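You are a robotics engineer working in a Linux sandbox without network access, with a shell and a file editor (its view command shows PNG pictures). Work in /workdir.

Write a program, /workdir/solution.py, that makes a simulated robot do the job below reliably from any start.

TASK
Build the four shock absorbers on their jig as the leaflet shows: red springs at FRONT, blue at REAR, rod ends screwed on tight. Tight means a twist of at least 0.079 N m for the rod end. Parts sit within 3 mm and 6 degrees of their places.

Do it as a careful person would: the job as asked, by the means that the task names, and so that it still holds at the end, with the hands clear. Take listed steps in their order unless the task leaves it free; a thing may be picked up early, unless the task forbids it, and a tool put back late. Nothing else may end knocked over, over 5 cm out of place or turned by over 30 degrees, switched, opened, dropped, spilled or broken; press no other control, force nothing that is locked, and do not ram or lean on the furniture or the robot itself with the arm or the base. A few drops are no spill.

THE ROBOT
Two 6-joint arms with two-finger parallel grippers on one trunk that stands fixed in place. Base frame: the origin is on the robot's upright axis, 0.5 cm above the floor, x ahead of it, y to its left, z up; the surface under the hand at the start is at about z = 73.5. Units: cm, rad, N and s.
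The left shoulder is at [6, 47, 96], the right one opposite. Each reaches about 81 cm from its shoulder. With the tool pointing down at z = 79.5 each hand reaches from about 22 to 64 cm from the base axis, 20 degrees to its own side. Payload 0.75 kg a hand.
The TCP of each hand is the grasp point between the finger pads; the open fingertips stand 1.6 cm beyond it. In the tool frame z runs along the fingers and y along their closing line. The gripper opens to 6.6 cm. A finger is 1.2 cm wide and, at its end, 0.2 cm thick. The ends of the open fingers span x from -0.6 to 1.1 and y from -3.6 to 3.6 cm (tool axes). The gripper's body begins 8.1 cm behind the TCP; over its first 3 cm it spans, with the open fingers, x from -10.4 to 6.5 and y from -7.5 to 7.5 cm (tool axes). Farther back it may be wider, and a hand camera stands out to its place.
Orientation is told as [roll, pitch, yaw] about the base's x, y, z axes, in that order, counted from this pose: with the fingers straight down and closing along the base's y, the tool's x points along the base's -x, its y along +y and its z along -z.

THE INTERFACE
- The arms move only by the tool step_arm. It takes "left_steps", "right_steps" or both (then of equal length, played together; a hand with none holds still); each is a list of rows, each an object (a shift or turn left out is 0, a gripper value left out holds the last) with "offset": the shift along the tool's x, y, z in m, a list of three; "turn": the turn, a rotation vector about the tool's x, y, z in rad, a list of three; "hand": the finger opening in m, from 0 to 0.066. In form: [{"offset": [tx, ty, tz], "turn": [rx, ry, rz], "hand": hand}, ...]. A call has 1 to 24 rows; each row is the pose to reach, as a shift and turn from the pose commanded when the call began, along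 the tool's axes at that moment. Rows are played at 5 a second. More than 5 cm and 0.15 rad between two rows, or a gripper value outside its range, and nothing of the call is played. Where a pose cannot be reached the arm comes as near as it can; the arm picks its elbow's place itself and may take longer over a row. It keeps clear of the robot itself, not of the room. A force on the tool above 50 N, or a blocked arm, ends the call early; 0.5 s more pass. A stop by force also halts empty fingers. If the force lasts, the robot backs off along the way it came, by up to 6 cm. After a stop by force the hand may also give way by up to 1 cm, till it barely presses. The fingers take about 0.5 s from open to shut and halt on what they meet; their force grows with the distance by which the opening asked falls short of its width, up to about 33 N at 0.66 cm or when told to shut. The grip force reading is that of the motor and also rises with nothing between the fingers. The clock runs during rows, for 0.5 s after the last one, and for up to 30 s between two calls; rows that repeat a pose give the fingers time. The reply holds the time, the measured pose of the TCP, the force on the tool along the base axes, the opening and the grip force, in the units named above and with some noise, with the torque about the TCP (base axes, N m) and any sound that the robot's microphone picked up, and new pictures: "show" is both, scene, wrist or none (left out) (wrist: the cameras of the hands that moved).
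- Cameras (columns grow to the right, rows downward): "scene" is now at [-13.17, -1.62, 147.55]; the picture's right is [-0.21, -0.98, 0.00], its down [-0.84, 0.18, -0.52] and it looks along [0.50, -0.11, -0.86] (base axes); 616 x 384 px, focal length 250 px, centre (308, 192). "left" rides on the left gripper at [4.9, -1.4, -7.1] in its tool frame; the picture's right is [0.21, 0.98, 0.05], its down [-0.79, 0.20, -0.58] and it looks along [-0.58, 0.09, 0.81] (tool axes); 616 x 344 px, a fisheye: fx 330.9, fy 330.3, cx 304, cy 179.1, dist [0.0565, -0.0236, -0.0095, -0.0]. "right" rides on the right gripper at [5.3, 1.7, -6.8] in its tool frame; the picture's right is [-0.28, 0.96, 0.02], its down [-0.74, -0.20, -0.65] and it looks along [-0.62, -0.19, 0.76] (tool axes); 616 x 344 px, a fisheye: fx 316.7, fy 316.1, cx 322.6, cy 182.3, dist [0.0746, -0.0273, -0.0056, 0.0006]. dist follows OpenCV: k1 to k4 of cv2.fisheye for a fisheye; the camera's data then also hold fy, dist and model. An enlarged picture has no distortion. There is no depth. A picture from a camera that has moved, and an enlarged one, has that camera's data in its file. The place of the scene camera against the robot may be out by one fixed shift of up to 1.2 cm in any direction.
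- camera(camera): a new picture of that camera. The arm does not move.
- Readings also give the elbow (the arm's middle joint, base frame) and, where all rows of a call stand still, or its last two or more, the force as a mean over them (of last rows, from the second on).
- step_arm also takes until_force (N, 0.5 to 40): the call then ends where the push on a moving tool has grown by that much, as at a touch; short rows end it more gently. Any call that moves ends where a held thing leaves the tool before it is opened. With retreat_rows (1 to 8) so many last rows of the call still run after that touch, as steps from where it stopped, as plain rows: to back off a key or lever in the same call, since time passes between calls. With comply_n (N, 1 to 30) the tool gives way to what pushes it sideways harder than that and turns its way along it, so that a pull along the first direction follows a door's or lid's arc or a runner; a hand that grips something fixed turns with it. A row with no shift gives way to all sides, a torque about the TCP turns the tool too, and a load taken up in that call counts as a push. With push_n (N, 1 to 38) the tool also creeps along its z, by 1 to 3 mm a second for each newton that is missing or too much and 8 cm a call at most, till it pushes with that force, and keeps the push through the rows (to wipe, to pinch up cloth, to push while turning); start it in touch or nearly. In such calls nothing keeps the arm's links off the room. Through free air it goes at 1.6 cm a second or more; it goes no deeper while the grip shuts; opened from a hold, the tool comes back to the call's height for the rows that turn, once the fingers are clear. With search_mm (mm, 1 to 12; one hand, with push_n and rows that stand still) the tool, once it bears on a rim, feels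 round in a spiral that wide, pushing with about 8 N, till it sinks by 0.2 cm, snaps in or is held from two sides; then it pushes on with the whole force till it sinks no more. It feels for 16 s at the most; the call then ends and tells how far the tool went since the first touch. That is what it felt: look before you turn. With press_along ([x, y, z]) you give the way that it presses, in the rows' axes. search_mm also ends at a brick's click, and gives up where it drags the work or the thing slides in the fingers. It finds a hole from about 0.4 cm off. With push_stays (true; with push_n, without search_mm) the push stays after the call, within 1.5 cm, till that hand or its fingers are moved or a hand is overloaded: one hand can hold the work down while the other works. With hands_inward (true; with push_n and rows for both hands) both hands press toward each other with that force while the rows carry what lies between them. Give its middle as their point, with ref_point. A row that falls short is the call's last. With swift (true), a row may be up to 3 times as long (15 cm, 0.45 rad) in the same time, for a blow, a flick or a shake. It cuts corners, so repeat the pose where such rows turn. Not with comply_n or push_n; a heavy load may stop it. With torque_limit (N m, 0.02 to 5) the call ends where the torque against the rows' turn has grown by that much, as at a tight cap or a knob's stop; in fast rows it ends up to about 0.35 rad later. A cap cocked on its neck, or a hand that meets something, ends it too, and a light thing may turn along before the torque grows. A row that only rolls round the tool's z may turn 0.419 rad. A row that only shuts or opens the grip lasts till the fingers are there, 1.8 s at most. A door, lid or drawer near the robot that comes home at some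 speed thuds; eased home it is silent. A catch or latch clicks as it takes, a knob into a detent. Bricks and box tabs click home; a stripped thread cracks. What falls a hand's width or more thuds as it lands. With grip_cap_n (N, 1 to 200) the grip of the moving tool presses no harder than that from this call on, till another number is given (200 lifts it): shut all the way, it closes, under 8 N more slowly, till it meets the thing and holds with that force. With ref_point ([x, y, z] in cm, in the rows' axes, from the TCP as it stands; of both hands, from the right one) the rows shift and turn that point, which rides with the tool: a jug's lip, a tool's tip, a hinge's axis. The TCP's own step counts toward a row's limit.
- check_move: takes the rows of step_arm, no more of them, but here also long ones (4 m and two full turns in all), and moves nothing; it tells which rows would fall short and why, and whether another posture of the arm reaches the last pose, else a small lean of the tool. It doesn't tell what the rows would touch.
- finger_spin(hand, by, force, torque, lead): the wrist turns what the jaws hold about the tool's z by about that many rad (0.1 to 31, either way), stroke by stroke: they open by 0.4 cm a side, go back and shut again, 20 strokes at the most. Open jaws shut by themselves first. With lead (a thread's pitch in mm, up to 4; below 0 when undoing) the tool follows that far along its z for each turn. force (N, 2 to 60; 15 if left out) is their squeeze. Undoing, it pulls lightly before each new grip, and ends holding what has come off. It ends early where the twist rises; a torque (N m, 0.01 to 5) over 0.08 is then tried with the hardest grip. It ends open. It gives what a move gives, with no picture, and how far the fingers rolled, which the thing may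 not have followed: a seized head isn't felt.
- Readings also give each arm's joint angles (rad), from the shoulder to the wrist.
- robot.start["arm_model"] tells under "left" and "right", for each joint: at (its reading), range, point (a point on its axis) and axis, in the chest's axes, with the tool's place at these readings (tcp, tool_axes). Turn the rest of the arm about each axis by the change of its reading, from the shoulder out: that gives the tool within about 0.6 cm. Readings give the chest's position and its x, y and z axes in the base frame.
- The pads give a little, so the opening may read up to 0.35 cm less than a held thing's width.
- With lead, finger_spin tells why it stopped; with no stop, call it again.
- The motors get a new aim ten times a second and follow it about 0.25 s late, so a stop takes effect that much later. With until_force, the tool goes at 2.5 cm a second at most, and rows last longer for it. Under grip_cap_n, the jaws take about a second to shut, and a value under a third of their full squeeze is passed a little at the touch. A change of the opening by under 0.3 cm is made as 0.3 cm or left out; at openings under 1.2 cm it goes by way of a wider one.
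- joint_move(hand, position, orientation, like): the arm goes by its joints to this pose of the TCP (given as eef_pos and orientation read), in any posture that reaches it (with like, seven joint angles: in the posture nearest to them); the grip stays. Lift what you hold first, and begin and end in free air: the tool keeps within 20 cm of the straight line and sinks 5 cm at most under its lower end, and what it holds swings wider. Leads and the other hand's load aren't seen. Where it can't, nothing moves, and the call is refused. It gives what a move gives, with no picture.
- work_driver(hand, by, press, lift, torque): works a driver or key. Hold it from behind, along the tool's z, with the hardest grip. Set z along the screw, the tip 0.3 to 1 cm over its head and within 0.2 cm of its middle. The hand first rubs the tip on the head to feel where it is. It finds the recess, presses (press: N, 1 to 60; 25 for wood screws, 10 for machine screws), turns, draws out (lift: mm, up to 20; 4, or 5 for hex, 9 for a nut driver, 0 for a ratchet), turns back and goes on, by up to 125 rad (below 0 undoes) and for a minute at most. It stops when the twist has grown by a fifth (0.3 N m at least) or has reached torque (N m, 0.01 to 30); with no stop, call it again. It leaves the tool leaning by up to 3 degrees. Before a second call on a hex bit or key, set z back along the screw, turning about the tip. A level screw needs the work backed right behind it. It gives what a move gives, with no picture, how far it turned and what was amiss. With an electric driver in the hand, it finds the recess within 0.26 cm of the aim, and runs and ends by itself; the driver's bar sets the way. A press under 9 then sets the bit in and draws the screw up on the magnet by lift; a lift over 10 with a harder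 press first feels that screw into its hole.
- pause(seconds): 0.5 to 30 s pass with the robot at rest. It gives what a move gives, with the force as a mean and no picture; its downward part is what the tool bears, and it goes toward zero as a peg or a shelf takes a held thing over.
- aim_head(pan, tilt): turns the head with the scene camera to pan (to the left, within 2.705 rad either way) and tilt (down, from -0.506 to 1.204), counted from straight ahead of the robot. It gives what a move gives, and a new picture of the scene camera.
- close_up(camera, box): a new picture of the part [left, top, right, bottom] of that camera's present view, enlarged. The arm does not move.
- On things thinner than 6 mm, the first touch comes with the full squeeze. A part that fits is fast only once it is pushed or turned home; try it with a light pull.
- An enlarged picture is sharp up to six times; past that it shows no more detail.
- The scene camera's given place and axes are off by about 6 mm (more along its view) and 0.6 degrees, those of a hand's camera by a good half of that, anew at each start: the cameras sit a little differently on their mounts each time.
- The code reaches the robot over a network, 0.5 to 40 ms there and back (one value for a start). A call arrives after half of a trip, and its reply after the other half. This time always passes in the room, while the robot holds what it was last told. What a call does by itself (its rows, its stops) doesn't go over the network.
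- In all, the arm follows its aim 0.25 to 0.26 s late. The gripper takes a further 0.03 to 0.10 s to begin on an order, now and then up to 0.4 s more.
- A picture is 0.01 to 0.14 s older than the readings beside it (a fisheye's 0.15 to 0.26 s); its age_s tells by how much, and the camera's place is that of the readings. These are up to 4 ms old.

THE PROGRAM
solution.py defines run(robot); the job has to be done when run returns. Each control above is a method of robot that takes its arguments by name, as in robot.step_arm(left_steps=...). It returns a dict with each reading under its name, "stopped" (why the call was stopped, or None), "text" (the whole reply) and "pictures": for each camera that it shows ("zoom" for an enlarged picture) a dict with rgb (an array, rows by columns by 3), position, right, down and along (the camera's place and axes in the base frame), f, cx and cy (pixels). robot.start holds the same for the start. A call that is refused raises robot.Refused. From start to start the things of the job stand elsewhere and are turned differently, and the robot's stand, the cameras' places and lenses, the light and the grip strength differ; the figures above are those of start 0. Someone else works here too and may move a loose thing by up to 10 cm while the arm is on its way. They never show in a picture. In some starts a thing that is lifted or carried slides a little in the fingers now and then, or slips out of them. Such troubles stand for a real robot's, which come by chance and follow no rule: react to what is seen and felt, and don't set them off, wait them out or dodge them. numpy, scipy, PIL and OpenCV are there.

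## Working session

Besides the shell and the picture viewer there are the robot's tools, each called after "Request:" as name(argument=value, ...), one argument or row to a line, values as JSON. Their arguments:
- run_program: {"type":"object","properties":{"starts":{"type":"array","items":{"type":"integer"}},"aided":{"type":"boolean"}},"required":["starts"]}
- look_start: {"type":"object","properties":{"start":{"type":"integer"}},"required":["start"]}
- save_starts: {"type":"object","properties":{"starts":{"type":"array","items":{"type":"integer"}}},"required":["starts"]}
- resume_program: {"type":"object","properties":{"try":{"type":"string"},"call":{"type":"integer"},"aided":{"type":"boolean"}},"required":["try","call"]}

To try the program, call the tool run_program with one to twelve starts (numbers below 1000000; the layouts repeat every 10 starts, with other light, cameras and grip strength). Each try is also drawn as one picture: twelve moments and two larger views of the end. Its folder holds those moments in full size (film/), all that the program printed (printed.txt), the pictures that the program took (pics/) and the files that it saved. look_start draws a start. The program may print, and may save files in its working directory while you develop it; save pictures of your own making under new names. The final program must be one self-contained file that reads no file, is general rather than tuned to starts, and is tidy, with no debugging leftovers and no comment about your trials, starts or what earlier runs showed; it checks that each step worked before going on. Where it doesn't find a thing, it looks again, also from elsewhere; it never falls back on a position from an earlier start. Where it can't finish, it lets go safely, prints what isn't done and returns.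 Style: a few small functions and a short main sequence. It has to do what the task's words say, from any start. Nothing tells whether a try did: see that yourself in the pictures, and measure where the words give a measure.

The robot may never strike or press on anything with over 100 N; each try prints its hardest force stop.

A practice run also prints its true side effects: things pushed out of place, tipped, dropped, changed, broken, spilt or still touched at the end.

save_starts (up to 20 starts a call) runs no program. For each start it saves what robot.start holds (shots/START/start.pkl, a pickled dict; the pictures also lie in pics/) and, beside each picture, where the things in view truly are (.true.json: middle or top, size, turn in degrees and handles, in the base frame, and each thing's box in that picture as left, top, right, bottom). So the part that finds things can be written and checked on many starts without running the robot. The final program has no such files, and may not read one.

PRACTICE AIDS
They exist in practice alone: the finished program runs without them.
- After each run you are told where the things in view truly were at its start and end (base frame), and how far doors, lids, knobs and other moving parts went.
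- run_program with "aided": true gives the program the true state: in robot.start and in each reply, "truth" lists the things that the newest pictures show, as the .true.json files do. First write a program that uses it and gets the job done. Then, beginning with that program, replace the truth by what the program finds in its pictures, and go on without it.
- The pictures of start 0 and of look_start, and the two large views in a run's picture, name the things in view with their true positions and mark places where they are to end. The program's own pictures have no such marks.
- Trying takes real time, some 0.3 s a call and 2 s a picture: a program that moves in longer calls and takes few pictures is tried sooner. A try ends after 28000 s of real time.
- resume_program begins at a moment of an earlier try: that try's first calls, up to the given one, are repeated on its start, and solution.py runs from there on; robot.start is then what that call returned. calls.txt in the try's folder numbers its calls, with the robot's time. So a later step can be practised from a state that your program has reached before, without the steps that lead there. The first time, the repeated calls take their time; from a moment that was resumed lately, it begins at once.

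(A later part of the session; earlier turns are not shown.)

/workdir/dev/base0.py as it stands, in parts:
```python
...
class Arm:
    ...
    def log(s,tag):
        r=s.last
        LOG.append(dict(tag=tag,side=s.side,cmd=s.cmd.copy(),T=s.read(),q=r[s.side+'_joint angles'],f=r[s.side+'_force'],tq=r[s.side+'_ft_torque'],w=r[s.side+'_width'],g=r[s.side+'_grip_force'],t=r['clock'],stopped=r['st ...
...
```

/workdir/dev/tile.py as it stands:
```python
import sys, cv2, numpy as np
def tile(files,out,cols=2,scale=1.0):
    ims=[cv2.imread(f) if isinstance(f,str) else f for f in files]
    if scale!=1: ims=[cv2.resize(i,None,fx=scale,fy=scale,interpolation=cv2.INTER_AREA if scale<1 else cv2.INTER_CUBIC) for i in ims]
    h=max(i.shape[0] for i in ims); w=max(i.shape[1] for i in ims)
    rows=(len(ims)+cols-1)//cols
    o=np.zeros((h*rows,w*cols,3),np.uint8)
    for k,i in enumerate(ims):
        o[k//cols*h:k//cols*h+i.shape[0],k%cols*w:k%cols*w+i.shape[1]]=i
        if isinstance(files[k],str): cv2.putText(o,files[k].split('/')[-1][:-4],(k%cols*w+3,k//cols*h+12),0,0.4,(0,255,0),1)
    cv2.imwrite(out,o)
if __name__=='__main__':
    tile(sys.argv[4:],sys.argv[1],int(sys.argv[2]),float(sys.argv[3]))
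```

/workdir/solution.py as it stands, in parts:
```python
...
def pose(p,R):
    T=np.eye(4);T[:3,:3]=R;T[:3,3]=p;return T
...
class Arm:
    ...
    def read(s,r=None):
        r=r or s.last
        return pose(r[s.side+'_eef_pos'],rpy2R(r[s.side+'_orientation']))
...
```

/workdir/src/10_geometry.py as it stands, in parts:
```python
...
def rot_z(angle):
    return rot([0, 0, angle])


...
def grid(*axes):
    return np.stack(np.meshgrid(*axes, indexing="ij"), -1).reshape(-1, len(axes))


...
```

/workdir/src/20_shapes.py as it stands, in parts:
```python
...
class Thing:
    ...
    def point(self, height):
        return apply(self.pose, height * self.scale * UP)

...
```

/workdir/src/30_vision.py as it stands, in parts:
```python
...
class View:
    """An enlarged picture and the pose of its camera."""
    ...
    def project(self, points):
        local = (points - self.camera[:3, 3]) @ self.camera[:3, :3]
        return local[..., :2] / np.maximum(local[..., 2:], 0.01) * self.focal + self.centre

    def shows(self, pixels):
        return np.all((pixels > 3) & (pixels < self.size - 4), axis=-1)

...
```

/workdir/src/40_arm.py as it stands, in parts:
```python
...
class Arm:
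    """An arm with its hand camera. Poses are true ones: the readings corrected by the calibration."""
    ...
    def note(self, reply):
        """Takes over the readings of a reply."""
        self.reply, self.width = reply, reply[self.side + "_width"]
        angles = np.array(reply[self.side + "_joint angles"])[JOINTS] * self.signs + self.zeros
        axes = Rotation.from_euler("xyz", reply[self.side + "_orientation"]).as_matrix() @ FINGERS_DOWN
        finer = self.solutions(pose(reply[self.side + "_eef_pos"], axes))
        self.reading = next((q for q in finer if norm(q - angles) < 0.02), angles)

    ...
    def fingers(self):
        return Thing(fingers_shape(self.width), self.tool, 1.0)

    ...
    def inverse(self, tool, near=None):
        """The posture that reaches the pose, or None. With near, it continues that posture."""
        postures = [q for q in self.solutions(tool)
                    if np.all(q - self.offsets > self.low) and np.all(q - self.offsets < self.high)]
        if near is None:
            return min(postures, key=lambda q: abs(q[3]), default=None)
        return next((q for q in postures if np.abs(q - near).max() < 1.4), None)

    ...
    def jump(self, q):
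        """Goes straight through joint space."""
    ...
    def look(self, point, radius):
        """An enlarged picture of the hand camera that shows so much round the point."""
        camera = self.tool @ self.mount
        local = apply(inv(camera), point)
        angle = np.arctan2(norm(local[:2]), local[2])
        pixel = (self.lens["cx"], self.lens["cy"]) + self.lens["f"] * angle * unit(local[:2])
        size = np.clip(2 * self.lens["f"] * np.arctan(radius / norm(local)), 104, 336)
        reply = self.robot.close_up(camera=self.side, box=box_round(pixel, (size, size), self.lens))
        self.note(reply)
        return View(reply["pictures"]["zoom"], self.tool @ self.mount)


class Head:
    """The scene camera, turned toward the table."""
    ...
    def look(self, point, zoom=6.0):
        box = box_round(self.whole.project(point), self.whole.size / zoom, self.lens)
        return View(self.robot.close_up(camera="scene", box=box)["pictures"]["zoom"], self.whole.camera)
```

```bash
cd /workdir && python - <<'E'
s=open('/workdir/src/40_arm.py').read().rstrip()
s+='''

    def panorama(self, points):
        """One sharp picture that shows all the points, put together from enlarged ones."""
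        width, height = self.whole.size
        pixels = self.whole.project(points)
        cells = np.unique(pixels[self.whole.shows(pixels)] * 6 // self.whole.size, axis=0).astype(int)
        rgb = cv2.resize(self.lens["rgb"], None, fx=6, fy=6)
        for column, row in cells:
            box = np.array([column * width, row * height, (column + 1) * width, (row + 1) * height])
            tile = self.robot.close_up(camera="scene", box=(box / 6).tolist())["pictures"]["zoom"]
            place = rgb[box[1]:box[3], box[0]:box[2]]
            place[:] = np.clip(tile["rgb"] * np.median((place + 1.0) / (tile["rgb"] + 1.0), axis=(0, 1)), 0, 255)
        (left, top), (right, bottom) = cells.min(0) * self.whole.size, (cells.max(0) + 1) * self.whole.size
        return View({"rgb": rgb[top:bottom, left:right], "f": tile["f"], "cx": tile["cx"] + box[0] - left,
                     "cy": tile["cy"] + box[1] - top}, self.whole.camera)


'''
open('/workdir/src/40_arm.py','w').write(s)
E
cat > dev/spy.py <<'E'


# ---- development only
import pickle, time, traceback
REC = []
def rec(tag, **kw):
    REC.append(dict(tag=tag, call=SPY.n, clock=SPY.clock, **kw))
class Spy:
    def __init__(s, robot):
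        s._r = robot; s.start = robot.start; s.Refused = robot.Refused; s.n = 0; s.truth = []; s.clock = 0; s.seen = []; s.calls = []
    def __getattr__(s, name):
        def call(**kw):
            s.n += 1; r = getattr(s._r, name)(**kw); s.clock = r['clock']
            if r.get('pictures') and r.get('truth') is not None: s.truth = r['truth']; s.seen += r['truth']
            s.calls.append((s.n, name, {k: v for k, v in r.items() if k not in ('pictures', 'truth')}))
            return r
        return call
def pack(v):
    return dict(png=cv2.imencode('.jpg', v.rgb, [cv2.IMWRITE_JPEG_QUALITY, 98, cv2.IMWRITE_JPEG_SAMPLING_FACTOR, cv2.IMWRITE_JPEG_SAMPLING_FACTOR_444])[1], f=v.focal, cx=v.centre[0], cy=v.centre[1], camera=v.camera.copy())
def run(robot):
    global SPY
    np.set_printoptions(precision=2, suppress=True, linewidth=200)
    SPY = Spy(robot); t0 = time.time()
    try: main(SPY)
    except Exception: print(traceback.format_exc()[-900:])
    finally:
        pickle.dump((REC, SPY.calls), open('log.pkl', 'wb')); print('real time', round(time.time() - t0))
E
cat > mk.sh <<'E'
#!/bin/sh
cd /workdir && cat src/[0-8]*.py dev/spy.py "$@" > solution.py
E
chmod +x mk.sh; ./mk.sh - <<'E'
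def main(robot):
    arms=[Arm(robot,s) for s in ('left','right')]
    for a in arms:
        v=a.look(a.fingers.point(1),6); rec('own',view=pack(v),tool=a.tool,width=a.width,side=a.side)
        a.jump(a.inverse(pose((15,72*a.outward,105),rot_z(a.outward)@FINGERS_DOWN)))
    head=Head(robot)
    v=head.panorama(grid(np.arange(23,78,3),np.arange(-68,50,3),[74,80]))
    rec('pan',view=pack(v),truth=list({(t['name'],*t['centre']):t for t in robot.seen}.values())); print(v.size,robot.n)
    rec('leaflet',view=pack(head.look(np.array([78,0,88]),3)))
E
```

```text
(no output)
```

Request:
run_program(
  starts=[10,11,12,13,14,15,16,17,18,19],
  aided=true,
)

```text
start 10: the program ran to its end; ended at 0 s after 1 calls; force stops 0; side effects: none; picture: runs/013_start10/film.png
truly, at the start (base frame, cm): damper middle [47.3, 25.5, 79.4], turned 67.0 degrees; preload collar middle [50.8, -29.9, 73.9], turned -118.0 degrees; red coil spring middle [66.0, 10.4, 76.3], turned -104.0 degrees; yellow spring cup middle [36.0, 5.9, 74.1], turned 35.0 degrees; damper middle [53.2, 23.4, 79.4], turned 37.0 degrees; preload collar middle [47.2, -23.9, 73.9], turned -77.0 degrees; red coil spring middle [65.3, 3.4, 76.3], turned -83.0 degrees; yellow spring cup middle [63.4, -8.1, 74.1], turned 149.0 degrees; damper middle [45.1, 19.6, 79.4], turned -139.0 degrees; preload collar middle [65.8, -20.2, 73.9], turned 155.0 degrees; blue coil spring middle [67.6, 25.9, 76.3], turned -9.0 degrees; yellow spring cup middle [27.6, -3.5, 74.1], turned 3.0 degrees; damper middle [51.0, 17.5, 79.4], turned -157.0 degrees; preload collar middle [39.6, -43.6, 73.9], turned -175.0 degrees; blue coil spring middle [60.1, -3.8, 76.3], turned -87.0 degrees; yellow spring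 cup middle [55.1, -9.8, 74.1], turned -50.0 degrees
truly, at the end (base frame, cm): damper middle [47.3, 25.5, 79.4], turned 67.0 degrees; preload collar middle [50.8, -29.9, 73.9], turned -118.0 degrees; red coil spring middle [66.0, 10.4, 76.3], turned -104.0 degrees; yellow spring cup middle [36.0, 5.9, 74.1], turned 35.0 degrees; damper middle [53.2, 23.4, 79.4], turned 37.0 degrees; preload collar middle [47.2, -23.9, 73.9], turned -77.0 degrees; red coil spring middle [65.3, 3.4, 76.3], turned -83.0 degrees; yellow spring cup middle [63.4, -8.1, 74.1], turned 149.0 degrees; damper middle [45.1, 19.6, 79.4], turned -139.0 degrees; preload collar middle [65.8, -20.2, 73.9], turned 155.0 degrees; blue coil spring middle [67.6, 25.9, 76.3], turned -9.0 degrees; yellow spring cup middle [27.6, -3.5, 74.1], turned 3.0 degrees; damper middle [51.0, 17.5, 79.4], turned -157.0 degrees; preload collar middle [39.6, -43.6, 73.9], turned -175.0 degrees; blue coil spring middle [60.1, -3.8, 76.3], turned -87.0 degrees; yellow spring cup middle [55.1, -9.8, 74.1], turned -50.0 degrees
Traceback (most recent call last):
  File "solution.py", line 597, in run
    try: main(SPY)
         ~~~~^^^^^
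  File "solution.py", line 604, in main
    v=a.look(a.fingers.point(1),6); rec('own',view=pack(v),tool=a.tool,width=a.width,side=a.side)
  File "solution.py", line 541, in look
    reply = self.robot.close_up(camera=self.side, box=box_round(pixel, (size, size), self.lens))
  File "solution.py", line 586, in call
    s.n += 1; r = getattr(s._r, name)(**kw); s.clock = r['clock']
                                                       ~^^^^^^^^^
KeyError: 'clock'

real time 1

start 11: the program ran to its end; ended at 0 s after 1 calls; force stops 0; side effects: none; picture: runs/013_start11/film.png
truly, at the start (base frame, cm): damper middle [36.8, 17.1, 80.7], turned -158.0 degrees; preload collar middle [64.7, 6.8, 75.3], turned 127.0 degrees; red coil spring middle [56.0, 15.3, 77.7], turned -48.0 degrees; damper middle [43.0, 17.9, 80.7], turned -122.0 degrees; preload collar middle [66.4, -24.6, 75.3], turned 149.0 degrees; red coil spring middle [62.2, 1.8, 77.7], turned -42.0 degrees; yellow spring cup middle [56.8, -37.3, 75.4], turned -12.0 degrees; damper middle [37.6, 10.9, 80.7], turned -22.0 degrees; preload collar middle [52.6, -41.0, 75.3], turned -19.0 degrees; blue coil spring middle [50.9, 28.7, 77.7], turned -145.0 degrees; yellow spring cup middle [72.1, -21.2, 75.4], turned -157.0 degrees; damper middle [43.8, 11.7, 80.7], turned 143.0 degrees; preload collar middle [65.0, -7.9, 75.3], turned -88.0 degrees; blue coil spring middle [52.3, 24.6, 77.7], turned -109.0 degrees; yellow spring cup middle [42.5, -10.2, 75.4], turned -178.0 degrees; rod end middle [51.3, -23.0, 75.5], turned 9.0 degrees
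truly, at the end (base frame, cm): damper middle [36.8, 17.1, 80.7], turned -158.0 degrees; preload collar middle [64.7, 6.8, 75.3], turned 127.0 degrees; red coil spring middle [56.0, 15.3, 77.7], turned -48.0 degrees; damper middle [43.0, 17.9, 80.7], turned -122.0 degrees; preload collar middle [66.4, -24.6, 75.3], turned 149.0 degrees; red coil spring middle [62.2, 1.8, 77.7], turned -42.0 degrees; yellow spring cup middle [56.8, -37.3, 75.4], turned -12.0 degrees; damper middle [37.6, 10.9, 80.7], turned -22.0 degrees; preload collar middle [52.6, -41.0, 75.3], turned -19.0 degrees; blue coil spring middle [50.9, 28.7, 77.7], turned -145.0 degrees; yellow spring cup middle [72.1, -21.2, 75.4], turned -157.0 degrees; damper middle [43.8, 11.7, 80.7], turned 143.0 degrees; preload collar middle [65.0, -7.9, 75.3], turned -88.0 degrees; blue coil spring middle [52.3, 24.6, 77.7], turned -109.0 degrees; yellow spring cup middle [42.5, -10.2, 75.4], turned -178.0 degrees; rod end middle [51.3, -23.0, 75.5], turned 9.0 degrees
Traceback (most recent call last):
  File "solution.py", line 597, in run
    try: main(SPY)
         ~~~~^^^^^
  File "solution.py", line 604, in main
    v=a.look(a.fingers.point(1),6); rec('own',view=pack(v),tool=a.tool,width=a.width,side=a.side)
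  File "solution.py", line 541, in look
    reply = self.robot.close_up(camera=self.side, box=box_round(pixel, (size, size), self.lens))
  File "solution.py", line 586, in call
    s.n += 1; r = getattr(s._r, name)(**kw); s.clock = r['clock']
                                                       ~^^^^^^^^^
KeyError: 'clock'

real time 1

start 12: the program ran to its end; ended at 0 s after 1 calls; force stops 0; side effects: none; picture: runs/013_start12/film.png
truly, at the start (base frame, cm): damper middle [34.8, 21.8, 80.0], turned -41.0 degrees; preload collar middle [55.4, -16.7, 74.7], turned -168.0 degrees; red coil spring middle [46.7, 13.3, 77.1], turned -40.0 degrees; yellow spring cup middle [38.0, -18.3, 74.9], turned 67.0 degrees; damper middle [40.5, 19.9, 80.0], turned 45.0 degrees; preload collar middle [30.2, -30.5, 74.7], turned -161.0 degrees; red coil spring middle [56.4, -4.1, 77.1], turned 115.0 degrees; yellow spring cup middle [56.6, -21.5, 74.9], turned -149.0 degrees; damper middle [32.9, 16.1, 80.0], turned -117.0 degrees; preload collar middle [52.1, -43.7, 74.7], turned -114.0 degrees; blue coil spring middle [60.9, 24.9, 77.1], turned 83.0 degrees; yellow spring cup middle [67.2, -27.7, 74.9], turned 107.0 degrees; damper middle [38.6, 14.2, 80.0], turned 31.0 degrees; preload collar middle [58.4, -49.0, 74.7], turned 88.0 degrees; blue coil spring middle [53.0, 16.7, 77.1], turned -101.0 degrees; yellow spring cup middle [67.0, -35.5, 74.9], turned 114.0 degrees
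truly, at the end (base frame, cm): damper middle [34.8, 21.8, 80.0], turned -41.0 degrees; preload collar middle [55.4, -16.7, 74.7], turned -168.0 degrees; red coil spring middle [46.7, 13.3, 77.1], turned -40.0 degrees; yellow spring cup middle [38.0, -18.3, 74.9], turned 67.0 degrees; damper middle [40.5, 19.9, 80.0], turned 45.0 degrees; preload collar middle [30.2, -30.5, 74.7], turned -161.0 degrees; red coil spring middle [56.4, -4.1, 77.1], turned 115.0 degrees; yellow spring cup middle [56.6, -21.5, 74.9], turned -149.0 degrees; damper middle [32.9, 16.1, 80.0], turned -117.0 degrees; preload collar middle [52.1, -43.7, 74.7], turned -114.0 degrees; blue coil spring middle [60.9, 24.9, 77.1], turned 83.0 degrees; yellow spring cup middle [67.2, -27.7, 74.9], turned 107.0 degrees; damper middle [38.6, 14.2, 80.0], turned 31.0 degrees; preload collar middle [58.4, -49.0, 74.7], turned 88.0 degrees; blue coil spring middle [53.0, 16.7, 77.1], turned -101.0 degrees; yellow spring cup middle [67.0, -35.5, 74.9], turned 114.0 degrees
Traceback (most recent call last):
  File "solution.py", line 597, in run
    try: main(SPY)
         ~~~~^^^^^
  File "solution.py", line 604, in main
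    v=a.look(a.fingers.point(1),6); rec('own',view=pack(v),tool=a.tool,width=a.width,side=a.side)
  File "solution.py", line 541, in look
    reply = self.robot.close_up(camera=self.side, box=box_round(pixel, (size, size), self.lens))
  File "solution.py", line 586, in call
    s.n += 1; r = getattr(s._r, name)(**kw); s.clock = r['clock']
                                                       ~^^^^^^^^^
KeyError: 'clock'

real time 1

start 13: the program ran to its end; ended at 0 s after 1 calls; force stops 0; side effects: none; picture: runs/013_start13/film.png
truly, at the start (base frame, cm): damper middle [35.1, 21.8, 79.7], turned 126.0 degrees; preload collar middle [36.0, -1.5, 74.5], turned -165.0 degrees; red coil spring middle [63.6, 25.5, 76.8], turned -84.0 degrees; yellow spring cup middle [42.9, -22.1, 74.6], turned 166.0 degrees; damper middle [41.1, 22.2, 79.7], turned -24.0 degrees; preload collar middle [59.7, -14.4, 74.5], turned -46.0 degrees; red coil spring middle [53.3, 10.3, 76.8], turned -111.0 degrees; yellow spring cup middle [43.5, -46.3, 74.6], turned -37.0 degrees; damper middle [35.5, 15.8, 79.7], turned 122.0 degrees; preload collar middle [31.1, -10.7, 74.5], turned -107.0 degrees; blue coil spring middle [61.9, 5.0, 76.8], turned 48.0 degrees; yellow spring cup middle [63.7, -23.1, 74.6], turned 131.0 degrees; damper middle [41.5, 16.2, 79.7], turned 158.0 degrees; preload collar middle [65.4, -11.1, 74.5], turned 126.0 degrees; blue coil spring middle [53.3, 19.7, 76.8], turned -92.0 degrees; yellow spring cup middle [40.4, -9.1, 74.6], turned -82.0 degrees
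truly, at the end (base frame, cm): damper middle [35.1, 21.8, 79.7], turned 126.0 degrees; preload collar middle [36.0, -1.5, 74.5], turned -165.0 degrees; red coil spring middle [63.6, 25.5, 76.8], turned -84.0 degrees; yellow spring cup middle [42.9, -22.1, 74.6], turned 166.0 degrees; damper middle [41.1, 22.2, 79.7], turned -24.0 degrees; preload collar middle [59.7, -14.4, 74.5], turned -46.0 degrees; red coil spring middle [53.3, 10.3, 76.8], turned -111.0 degrees; yellow spring cup middle [43.5, -46.3, 74.6], turned -37.0 degrees; damper middle [35.5, 15.8, 79.7], turned 122.0 degrees; preload collar middle [31.1, -10.7, 74.5], turned -107.0 degrees; blue coil spring middle [61.9, 5.0, 76.8], turned 48.0 degrees; yellow spring cup middle [63.7, -23.1, 74.6], turned 131.0 degrees; damper middle [41.5, 16.2, 79.7], turned 158.0 degrees; preload collar middle [65.4, -11.1, 74.5], turned 126.0 degrees; blue coil spring middle [53.3, 19.7, 76.8], turned -92.0 degrees; yellow spring cup middle [40.4, -9.1, 74.6], turned -82.0 degrees
Traceback (most recent call last):
  File "solution.py", line 597, in run
    try: main(SPY)
         ~~~~^^^^^
  File "solution.py", line 604, in main
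    v=a.look(a.fingers.point(1),6); rec('own',view=pack(v),tool=a.tool,width=a.width,side=a.side)
  File "solution.py", line 541, in look
    reply = self.robot.close_up(camera=self.side, box=box_round(pixel, (size, size), self.lens))
  File "solution.py", line 586, in call
    s.n += 1; r = getattr(s._r, name)(**kw); s.clock = r['clock']
                                                       ~^^^^^^^^^
KeyError: 'clock'

real time 1

start 14: the program ran to its end; ended at 0 s after 1 calls; force stops 0; side effects: none; picture: runs/013_start14/film.png
truly, at the start (base frame, cm): damper middle [46.4, 26.2, 81.0], turned -148.0 degrees; preload collar middle [42.4, -47.5, 75.0], turned -163.0 degrees; red coil spring middle [60.0, -0.5, 77.7], turned 88.0 degrees; yellow spring cup middle [41.5, -10.1, 75.2], turned -71.0 degrees; damper middle [53.0, 24.4, 81.0], turned 30.0 degrees; preload collar middle [67.4, -32.4, 75.0], turned 88.0 degrees; red coil spring middle [67.6, 9.9, 77.7], turned -71.0 degrees; yellow spring cup middle [58.8, -9.1, 75.2], turned 66.0 degrees; damper middle [44.6, 19.6, 81.0], turned -49.0 degrees; preload collar middle [64.0, -23.0, 75.0], turned -86.0 degrees; blue coil spring middle [53.6, 33.4, 77.7], turned 132.0 degrees; yellow spring cup middle [52.9, -45.7, 75.2], turned 170.0 degrees; damper middle [51.3, 17.8, 81.0], turned -15.0 degrees; preload collar middle [31.0, -29.6, 75.0], turned 132.0 degrees; blue coil spring middle [59.6, 5.1, 77.7], turned -71.0 degrees; yellow spring cup middle [57.0, -34.8, 75.2], turned -15.0 degrees
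truly, at the end (base frame, cm): damper middle [46.4, 26.2, 81.0], turned -148.0 degrees; preload collar middle [42.4, -47.5, 75.0], turned -163.0 degrees; red coil spring middle [60.0, -0.5, 77.7], turned 88.0 degrees; yellow spring cup middle [41.5, -10.1, 75.2], turned -71.0 degrees; damper middle [53.0, 24.4, 81.0], turned 30.0 degrees; preload collar middle [67.4, -32.4, 75.0], turned 88.0 degrees; red coil spring middle [67.6, 9.9, 77.7], turned -71.0 degrees; yellow spring cup middle [58.8, -9.1, 75.2], turned 66.0 degrees; damper middle [44.6, 19.6, 81.0], turned -49.0 degrees; preload collar middle [64.0, -23.0, 75.0], turned -86.0 degrees; blue coil spring middle [53.6, 33.4, 77.7], turned 132.0 degrees; yellow spring cup middle [52.9, -45.7, 75.2], turned 170.0 degrees; damper middle [51.3, 17.8, 81.0], turned -15.0 degrees; preload collar middle [31.0, -29.6, 75.0], turned 132.0 degrees; blue coil spring middle [59.6, 5.1, 77.7], turned -71.0 degrees; yellow spring cup middle [57.0, -34.8, 75.2], turned -15.0 degrees
Traceback (most recent call last):
  File "solution.py", line 597, in run
    try: main(SPY)
         ~~~~^^^^^
  File "solution.py", line 604, in main
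    v=a.look(a.fingers.point(1),6); rec('own',view=pack(v),tool=a.tool,width=a.width,side=a.side)
  File "solution.py", line 541, in look
    reply = self.robot.close_up(camera=self.side, box=box_round(pixel, (size, size), self.lens))
  File "solution.py", line 586, in call
    s.n += 1; r = getattr(s._r, name)(**kw); s.clock = r['clock']
                                                       ~^^^^^^^^^
KeyError: 'clock'

real time 1

start 15: the program ran to its end; ended at 0 s after 1 calls; force stops 0; side effects: none; picture: runs/013_start15/film.png
truly, at the start (base frame, cm): damper middle [37.8, 18.1, 79.3], turned -91.0 degrees; preload collar middle [61.2, -32.0, 73.8], turned -27.0 degrees; red coil spring middle [52.8, 29.6, 76.3], turned -86.0 degrees; yellow spring cup middle [28.6, -37.2, 74.0], turned -180.0 degrees; damper middle [43.8, 20.0, 79.3], turned 12.0 degrees; preload collar middle [59.2, -22.4, 73.8], turned 172.0 degrees; red coil spring middle [60.0, 19.4, 76.3], turned -73.0 degrees; damper middle [39.7, 12.0, 79.3], turned -165.0 degrees; preload collar middle [61.7, -13.2, 73.8], turned -34.0 degrees; blue coil spring middle [63.1, -4.6, 76.3], turned -110.0 degrees; yellow spring cup middle [33.2, -23.5, 74.0], turned 32.0 degrees; damper middle [45.8, 14.0, 79.3], turned -60.0 degrees; preload collar middle [25.7, -31.5, 73.8], turned 140.0 degrees; blue coil spring middle [51.5, 18.4, 76.3], turned -102.0 degrees; yellow spring cup middle [60.3, -36.7, 74.0], turned -134.0 degrees; rod end middle [51.2, -28.9, 75.6], turned -57.0 degrees
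truly, at the end (base frame, cm): damper middle [37.8, 18.1, 79.3], turned -91.0 degrees; preload collar middle [61.2, -32.0, 73.8], turned -27.0 degrees; red coil spring middle [52.8, 29.6, 76.3], turned -86.0 degrees; yellow spring cup middle [28.6, -37.2, 74.0], turned -180.0 degrees; damper middle [43.8, 20.0, 79.3], turned 12.0 degrees; preload collar middle [59.2, -22.4, 73.8], turned 172.0 degrees; red coil spring middle [60.0, 19.4, 76.3], turned -73.0 degrees; damper middle [39.7, 12.0, 79.3], turned -165.0 degrees; preload collar middle [61.7, -13.2, 73.8], turned -34.0 degrees; blue coil spring middle [63.1, -4.6, 76.3], turned -110.0 degrees; yellow spring cup middle [33.2, -23.5, 74.0], turned 32.0 degrees; damper middle [45.8, 14.0, 79.3], turned -60.0 degrees; preload collar middle [25.7, -31.5, 73.8], turned 140.0 degrees; blue coil spring middle [51.5, 18.4, 76.3], turned -102.0 degrees; yellow spring cup middle [60.3, -36.7, 74.0], turned -134.0 degrees; rod end middle [51.2, -28.9, 75.6], turned -57.0 degrees
Traceback (most recent call last):
  File "solution.py", line 597, in run
    try: main(SPY)
         ~~~~^^^^^
  File "solution.py", line 604, in main
    v=a.look(a.fingers.point(1),6); rec('own',view=pack(v),tool=a.tool,width=a.width,side=a.side)
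  File "solution.py", line 541, in look
    reply = self.robot.close_up(camera=self.side, box=box_round(pixel, (size, size), self.lens))
  File "solution.py", line 586, in call
    s.n += 1; r = getattr(s._r, name)(**kw); s.clock = r['clock']
                                                       ~^^^^^^^^^
KeyError: 'clock'

real time 1

start 16: the program ran to its end; ended at 0 s after 1 calls; force stops 0; side effects: none; picture: runs/013_start16/film.png
truly, at the start (base frame, cm): damper middle [44.5, 31.6, 79.3], turned -21.0 degrees; preload collar middle [61.3, -16.2, 74.1], turned 76.0 degrees; red coil spring middle [59.8, 36.0, 76.4], turned 154.0 degrees; yellow spring cup middle [41.9, -3.5, 74.2], turned -125.0 degrees; damper middle [48.6, 36.0, 79.3], turned -147.0 degrees; preload collar middle [54.5, -30.3, 74.1], turned -11.0 degrees; red coil spring middle [65.4, 21.2, 76.4], turned -118.0 degrees; yellow spring cup middle [60.8, 6.1, 74.2], turned 76.0 degrees; damper middle [48.9, 27.5, 79.3], turned -95.0 degrees; preload collar middle [61.4, -36.6, 74.1], turned 14.0 degrees; blue coil spring middle [66.4, 7.6, 76.4], turned -59.0 degrees; yellow spring cup middle [62.2, -7.4, 74.2], turned 71.0 degrees; damper middle [53.0, 31.8, 79.3], turned 63.0 degrees; preload collar middle [48.3, -40.5, 74.1], turned -66.0 degrees; blue coil spring middle [60.0, 17.2, 76.4], turned -104.0 degrees; yellow spring cup middle [32.7, -18.7, 74.2], turned 130.0 degrees
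truly, at the end (base frame, cm): damper middle [44.5, 31.6, 79.3], turned -21.0 degrees; preload collar middle [61.3, -16.2, 74.1], turned 76.0 degrees; red coil spring middle [59.8, 36.0, 76.4], turned 154.0 degrees; yellow spring cup middle [41.9, -3.5, 74.2], turned -125.0 degrees; damper middle [48.6, 36.0, 79.3], turned -147.0 degrees; preload collar middle [54.5, -30.3, 74.1], turned -11.0 degrees; red coil spring middle [65.4, 21.2, 76.4], turned -118.0 degrees; yellow spring cup middle [60.8, 6.1, 74.2], turned 76.0 degrees; damper middle [48.9, 27.5, 79.3], turned -95.0 degrees; preload collar middle [61.4, -36.6, 74.1], turned 14.0 degrees; blue coil spring middle [66.4, 7.6, 76.4], turned -59.0 degrees; yellow spring cup middle [62.2, -7.4, 74.2], turned 71.0 degrees; damper middle [53.0, 31.8, 79.3], turned 63.0 degrees; preload collar middle [48.3, -40.5, 74.1], turned -66.0 degrees; blue coil spring middle [60.0, 17.2, 76.4], turned -104.0 degrees; yellow spring cup middle [32.7, -18.7, 74.2], turned 130.0 degrees
Traceback (most recent call last):
  File "solution.py", line 597, in run
    try: main(SPY)
         ~~~~^^^^^
  File "solution.py", line 604, in main
    v=a.look(a.fingers.point(1),6); rec('own',view=pack(v),tool=a.tool,width=a.width,side=a.side)
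  File "solution.py", line 541, in look
    reply = self.robot.close_up(camera=self.side, box=box_round(pixel, (size, size), self.lens))
  File "solution.py", line 586, in call
    s.n += 1; r = getattr(s._r, name)(**kw); s.clock = r['clock']
                                                       ~^^^^^^^^^
KeyError: 'clock'

real time 1

start 17: the program ran to its end; ended at 0 s after 1 calls; force stops 0; side effects: none; picture: runs/013_start17/film.png
truly, at the start (base frame, cm): damper middle [40.0, 5.2, 79.7], turned -71.0 degrees; preload collar middle [37.0, -11.8, 73.8], turned 58.0 degrees; red coil spring middle [58.3, -0.3, 76.4], turned 148.0 degrees; yellow spring cup middle [61.7, -40.2, 73.9], turned -128.0 degrees; damper middle [46.5, 7.4, 79.7], turned -27.0 degrees; preload collar middle [43.1, -31.7, 73.8], turned 159.0 degrees; red coil spring middle [46.8, 14.7, 76.4], turned 34.0 degrees; yellow spring cup middle [49.9, -64.7, 73.9], turned -145.0 degrees; damper middle [42.2, -1.3, 79.7], turned 2.0 degrees; preload collar middle [62.0, -33.0, 73.8], turned -102.0 degrees; blue coil spring middle [68.3, -21.7, 76.4], turned -41.0 degrees; yellow spring cup middle [31.2, -60.0, 73.9], turned 104.0 degrees; damper middle [48.7, 1.0, 79.7], turned 127.0 degrees; preload collar middle [63.3, -48.8, 73.8], turned 46.0 degrees; blue coil spring middle [63.0, -2.8, 76.4], turned 64.0 degrees; yellow spring cup middle [64.0, -24.3, 73.9], turned -87.0 degrees
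truly, at the end (base frame, cm): damper middle [40.0, 5.2, 79.7], turned -71.0 degrees; preload collar middle [37.0, -11.8, 73.8], turned 58.0 degrees; red coil spring middle [58.3, -0.3, 76.4], turned 148.0 degrees; yellow spring cup middle [61.7, -40.2, 73.9], turned -128.0 degrees; damper middle [46.5, 7.4, 79.7], turned -27.0 degrees; preload collar middle [43.1, -31.7, 73.8], turned 159.0 degrees; red coil spring middle [46.8, 14.7, 76.4], turned 34.0 degrees; yellow spring cup middle [49.9, -64.7, 73.9], turned -145.0 degrees; damper middle [42.2, -1.3, 79.7], turned 2.0 degrees; preload collar middle [62.0, -33.0, 73.8], turned -102.0 degrees; blue coil spring middle [68.3, -21.7, 76.4], turned -41.0 degrees; yellow spring cup middle [31.2, -60.0, 73.9], turned 104.0 degrees; damper middle [48.7, 1.0, 79.7], turned 127.0 degrees; preload collar middle [63.3, -48.8, 73.8], turned 46.0 degrees; blue coil spring middle [63.0, -2.8, 76.4], turned 64.0 degrees; yellow spring cup middle [64.0, -24.3, 73.9], turned -87.0 degrees
Traceback (most recent call last):
  File "solution.py", line 597, in run
    try: main(SPY)
         ~~~~^^^^^
  File "solution.py", line 604, in main
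    v=a.look(a.fingers.point(1),6); rec('own',view=pack(v),tool=a.tool,width=a.width,side=a.side)
  File "solution.py", line 541, in look
    reply = self.robot.close_up(camera=self.side, box=box_round(pixel, (size, size), self.lens))
  File "solution.py", line 586, in call
    s.n += 1; r = getattr(s._r, name)(**kw); s.clock = r['clock']
                                                       ~^^^^^^^^^
KeyError: 'clock'

real time 1

start 18: the program ran to its end; ended at 0 s after 1 calls; force stops 0; side effects: none; picture: runs/013_start18/film.png
truly, at the start (base frame, cm): damper middle [43.0, 20.4, 80.3], turned 40.0 degrees; preload collar middle [62.5, -7.0, 75.0], turned 161.0 degrees; red coil spring middle [69.0, 23.3, 77.3], turned -162.0 degrees; yellow spring cup middle [61.0, -39.8, 75.1], turned 77.0 degrees; damper middle [48.7, 22.5, 80.3], turned -147.0 degrees; preload collar middle [30.8, -16.2, 75.0], turned 91.0 degrees; red coil spring middle [62.1, 24.8, 77.3], turned -94.0 degrees; yellow spring cup middle [57.2, -10.5, 75.1], turned 0.0 degrees; damper middle [45.2, 14.7, 80.3], turned 143.0 degrees; preload collar middle [66.7, -23.5, 75.0], turned 61.0 degrees; blue coil spring middle [60.0, -1.7, 77.3], turned 5.0 degrees; yellow spring cup middle [36.7, -6.7, 75.1], turned 50.0 degrees; damper middle [50.8, 16.8, 80.3], turned -22.0 degrees; preload collar middle [66.7, -37.5, 75.0], turned -46.0 degrees; blue coil spring middle [66.5, 2.3, 77.3], turned -117.0 degrees; yellow spring cup middle [31.5, -5.7, 75.1], turned -26.0 degrees
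truly, at the end (base frame, cm): damper middle [43.0, 20.4, 80.3], turned 40.0 degrees; preload collar middle [62.5, -7.0, 75.0], turned 161.0 degrees; red coil spring middle [69.0, 23.3, 77.3], turned -162.0 degrees; yellow spring cup middle [61.0, -39.8, 75.1], turned 77.0 degrees; damper middle [48.7, 22.5, 80.3], turned -147.0 degrees; preload collar middle [30.8, -16.2, 75.0], turned 91.0 degrees; red coil spring middle [62.1, 24.8, 77.3], turned -94.0 degrees; yellow spring cup middle [57.2, -10.5, 75.1], turned 0.0 degrees; damper middle [45.2, 14.7, 80.3], turned 143.0 degrees; preload collar middle [66.7, -23.5, 75.0], turned 61.0 degrees; blue coil spring middle [60.0, -1.7, 77.3], turned 5.0 degrees; yellow spring cup middle [36.7, -6.7, 75.1], turned 50.0 degrees; damper middle [50.8, 16.8, 80.3], turned -22.0 degrees; preload collar middle [66.7, -37.5, 75.0], turned -46.0 degrees; blue coil spring middle [66.5, 2.3, 77.3], turned -117.0 degrees; yellow spring cup middle [31.5, -5.7, 75.1], turned -26.0 degrees
Traceback (most recent call last):
  File "solution.py", line 597, in run
    try: main(SPY)
         ~~~~^^^^^
  File "solution.py", line 604, in main
    v=a.look(a.fingers.point(1),6); rec('own',view=pack(v),tool=a.tool,width=a.width,side=a.side)
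  File "solution.py", line 541, in look
    reply = self.robot.close_up(camera=self.side, box=box_round(pixel, (size, size), self.lens))
  File "solution.py", line 586, in call
    s.n += 1; r = getattr(s._r, name)(**kw); s.clock = r['clock']
                                                       ~^^^^^^^^^
KeyError: 'clock'

real time 1

start 19: the program ran to its end; ended at 0 s after 1 calls; force stops 0; side effects: none; picture: runs/013_start19/film.png
truly, at the start (base frame, cm): damper middle [42.4, 29.2, 79.2], turned -36.0 degrees; preload collar middle [34.5, -35.6, 73.6], turned -155.0 degrees; red coil spring middle [71.8, 17.7, 76.1], turned 79.0 degrees; yellow spring cup middle [39.5, 1.7, 73.8], turned 130.0 degrees; damper middle [48.3, 26.7, 79.2], turned -113.0 degrees; preload collar middle [37.5, -4.7, 73.6], turned -65.0 degrees; red coil spring middle [56.2, 18.1, 76.1], turned -113.0 degrees; yellow spring cup middle [56.8, -42.0, 73.8], turned 103.0 degrees; damper middle [39.9, 23.4, 79.2], turned -6.0 degrees; preload collar middle [60.1, -33.7, 73.6], turned 158.0 degrees; blue coil spring middle [56.8, 6.8, 76.1], turned -19.0 degrees; yellow spring cup middle [57.1, -14.6, 73.8], turned -171.0 degrees; damper middle [45.8, 20.8, 79.2], turned -5.0 degrees; preload collar middle [37.6, -14.1, 73.6], turned -85.0 degrees; blue coil spring middle [62.7, 43.0, 76.1], turned -112.0 degrees; yellow spring cup middle [62.0, -21.5, 73.8], turned 153.0 degrees
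truly, at the end (base frame, cm): damper middle [42.4, 29.2, 79.2], turned -36.0 degrees; preload collar middle [34.5, -35.6, 73.6], turned -155.0 degrees; red coil spring middle [71.8, 17.7, 76.1], turned 79.0 degrees; yellow spring cup middle [39.5, 1.7, 73.8], turned 130.0 degrees; damper middle [48.3, 26.7, 79.2], turned -113.0 degrees; preload collar middle [37.5, -4.7, 73.6], turned -65.0 degrees; red coil spring middle [56.2, 18.1, 76.1], turned -113.0 degrees; yellow spring cup middle [56.8, -42.0, 73.8], turned 103.0 degrees; damper middle [39.9, 23.4, 79.2], turned -6.0 degrees; preload collar middle [60.1, -33.7, 73.6], turned 158.0 degrees; blue coil spring middle [56.8, 6.8, 76.1], turned -19.0 degrees; yellow spring cup middle [57.1, -14.6, 73.8], turned -171.0 degrees; damper middle [45.8, 20.8, 79.2], turned -5.0 degrees; preload collar middle [37.6, -14.1, 73.6], turned -85.0 degrees; blue coil spring middle [62.7, 43.0, 76.1], turned -112.0 degrees; yellow spring cup middle [62.0, -21.5, 73.8], turned 153.0 degrees
Traceback (most recent call last):
  File "solution.py", line 597, in run
    try: main(SPY)
         ~~~~^^^^^
  File "solution.py", line 604, in main
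    v=a.look(a.fingers.point(1),6); rec('own',view=pack(v),tool=a.tool,width=a.width,side=a.side)
  File "solution.py", line 541, in look
    reply = self.robot.close_up(camera=self.side, box=box_round(pixel, (size, size), self.lens))
  File "solution.py", line 586, in call
    s.n += 1; r = getattr(s._r, name)(**kw); s.clock = r['clock']
                                                       ~^^^^^^^^^
KeyError: 'clock'

real time 1
```

```bash
cd /workdir && rm -rf runs/013_* && sed -i "s/; s.clock = r\['clock'\]/; s.clock = r.get('clock', s.clock)/" dev/spy.py && python - <<'E'
s=open('/workdir/src/40_arm.py').read()
s=s.replace('''        self.note(reply)
        return View(reply["pictures"]["zoom"], self.tool @ self.mount)''','''        return View(reply["pictures"]["zoom"], camera)''')
open('/workdir/src/40_arm.py','w').write(s)
E
cat > dev/m_pan.py <<'E'
def main(robot):
    arms=[Arm(robot,s) for s in ('left','right')]
    for a in arms:
        v=a.look(a.fingers.point(1),6); rec('own',view=pack(v),tool=a.tool,width=a.width,side=a.side)
        a.jump(a.inverse(pose((15,72*a.outward,105),rot_z(a.outward)@FINGERS_DOWN)))
    head=Head(robot)
    v=head.panorama(grid(np.arange(23,78,3),np.arange(-68,50,3),[74,80]))
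    rec('pan',view=pack(v),truth=list({(t['name'],*t['centre']):t for t in robot.seen}.values())); print(v.size,robot.n)
    rec('leaflet',view=pack(head.look(np.array([78,0,88]),3)))
E
./mk.sh dev/m_pan.py
cat >> dev/lib.py <<'E'
def load(d=''):
    d=sorted(glob.glob('/workdir/runs/'+d+'*/log.pkl'))[-1]; return pickle.load(open(d,'rb'))
def unpack(p): return View(dict(p,rgb=cv2.imdecode(p['png'],1)),p['camera'].copy())
def gm(v,g=.7): return np.clip(255*(v.rgb[:,:,::-1]/255.)**g,0,255).astype(np.uint8)
E
```

```text
(no output)
```

Request:
run_program(
  starts=[11],
  aided=true,
)

```text
start 11: the program ran to its end; ended at 8 s after 17 calls; force stops 0; side effects: none; picture: runs/014_start11/film.png
truly, at the start (base frame, cm): damper middle [36.8, 17.1, 80.7], turned -158.0 degrees; preload collar middle [64.7, 6.8, 75.3], turned 127.0 degrees; red coil spring middle [56.0, 15.3, 77.7], turned -48.0 degrees; damper middle [43.0, 17.9, 80.7], turned -122.0 degrees; preload collar middle [66.4, -24.6, 75.3], turned 149.0 degrees; red coil spring middle [62.2, 1.8, 77.7], turned -42.0 degrees; yellow spring cup middle [56.8, -37.3, 75.4], turned -12.0 degrees; damper middle [37.6, 10.9, 80.7], turned -22.0 degrees; preload collar middle [52.6, -41.0, 75.3], turned -19.0 degrees; blue coil spring middle [50.9, 28.7, 77.7], turned -145.0 degrees; yellow spring cup middle [72.1, -21.2, 75.4], turned -157.0 degrees; damper middle [43.8, 11.7, 80.7], turned 143.0 degrees; preload collar middle [65.0, -7.9, 75.3], turned -88.0 degrees; blue coil spring middle [52.3, 24.6, 77.7], turned -109.0 degrees; yellow spring cup middle [42.5, -10.2, 75.4], turned -178.0 degrees; rod end middle [51.3, -23.0, 75.5], turned 9.0 degrees
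truly, at the end (base frame, cm): damper middle [36.8, 17.1, 80.7], turned -158.0 degrees; preload collar middle [64.7, 6.8, 75.3], turned 127.0 degrees; red coil spring middle [56.0, 15.3, 77.7], turned -48.0 degrees; yellow spring cup middle [63.9, -39.0, 75.4], turned 142.0 degrees; damper middle [43.0, 17.9, 80.7], turned -122.0 degrees; preload collar middle [66.4, -24.6, 75.3], turned 149.0 degrees; red coil spring middle [62.2, 1.8, 77.7], turned -42.0 degrees; yellow spring cup middle [56.8, -37.3, 75.4], turned -12.0 degrees; damper middle [37.6, 10.9, 80.7], turned -22.0 degrees; preload collar middle [52.6, -41.0, 75.3], turned -19.0 degrees; blue coil spring middle [50.9, 28.7, 77.7], turned -145.0 degrees; yellow spring cup middle [72.1, -21.2, 75.4], turned -157.0 degrees; damper middle [43.8, 11.7, 80.7], turned 143.0 degrees; preload collar middle [65.0, -7.9, 75.3], turned -88.0 degrees; blue coil spring middle [52.3, 24.6, 77.7], turned -109.0 degrees; yellow spring cup middle [42.5, -10.2, 75.4], turned -178.0 degrees
[2464 1152] 16
real time 9
```

```bash
cd /workdir/dev && cat > t.py <<'E'
from lib import *
R,C=load()
p=gm(unpack(R[2]['view'])); p=cv2.resize(p,(1232,int(1232*p.shape[0]/p.shape[1])),interpolation=cv2.INTER_AREA)
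b=np.hstack([cv2.resize(gm(unpack(R[0]['view'])),(308,384)),cv2.resize(gm(unpack(R[1]['view'])),(308,384)),gm(unpack(R[3]['view']),1)])
cv2.imwrite('a.png',np.vstack([p,b])); print(len(R[2]['truth']))
E
python t.py
```

```text
17
```

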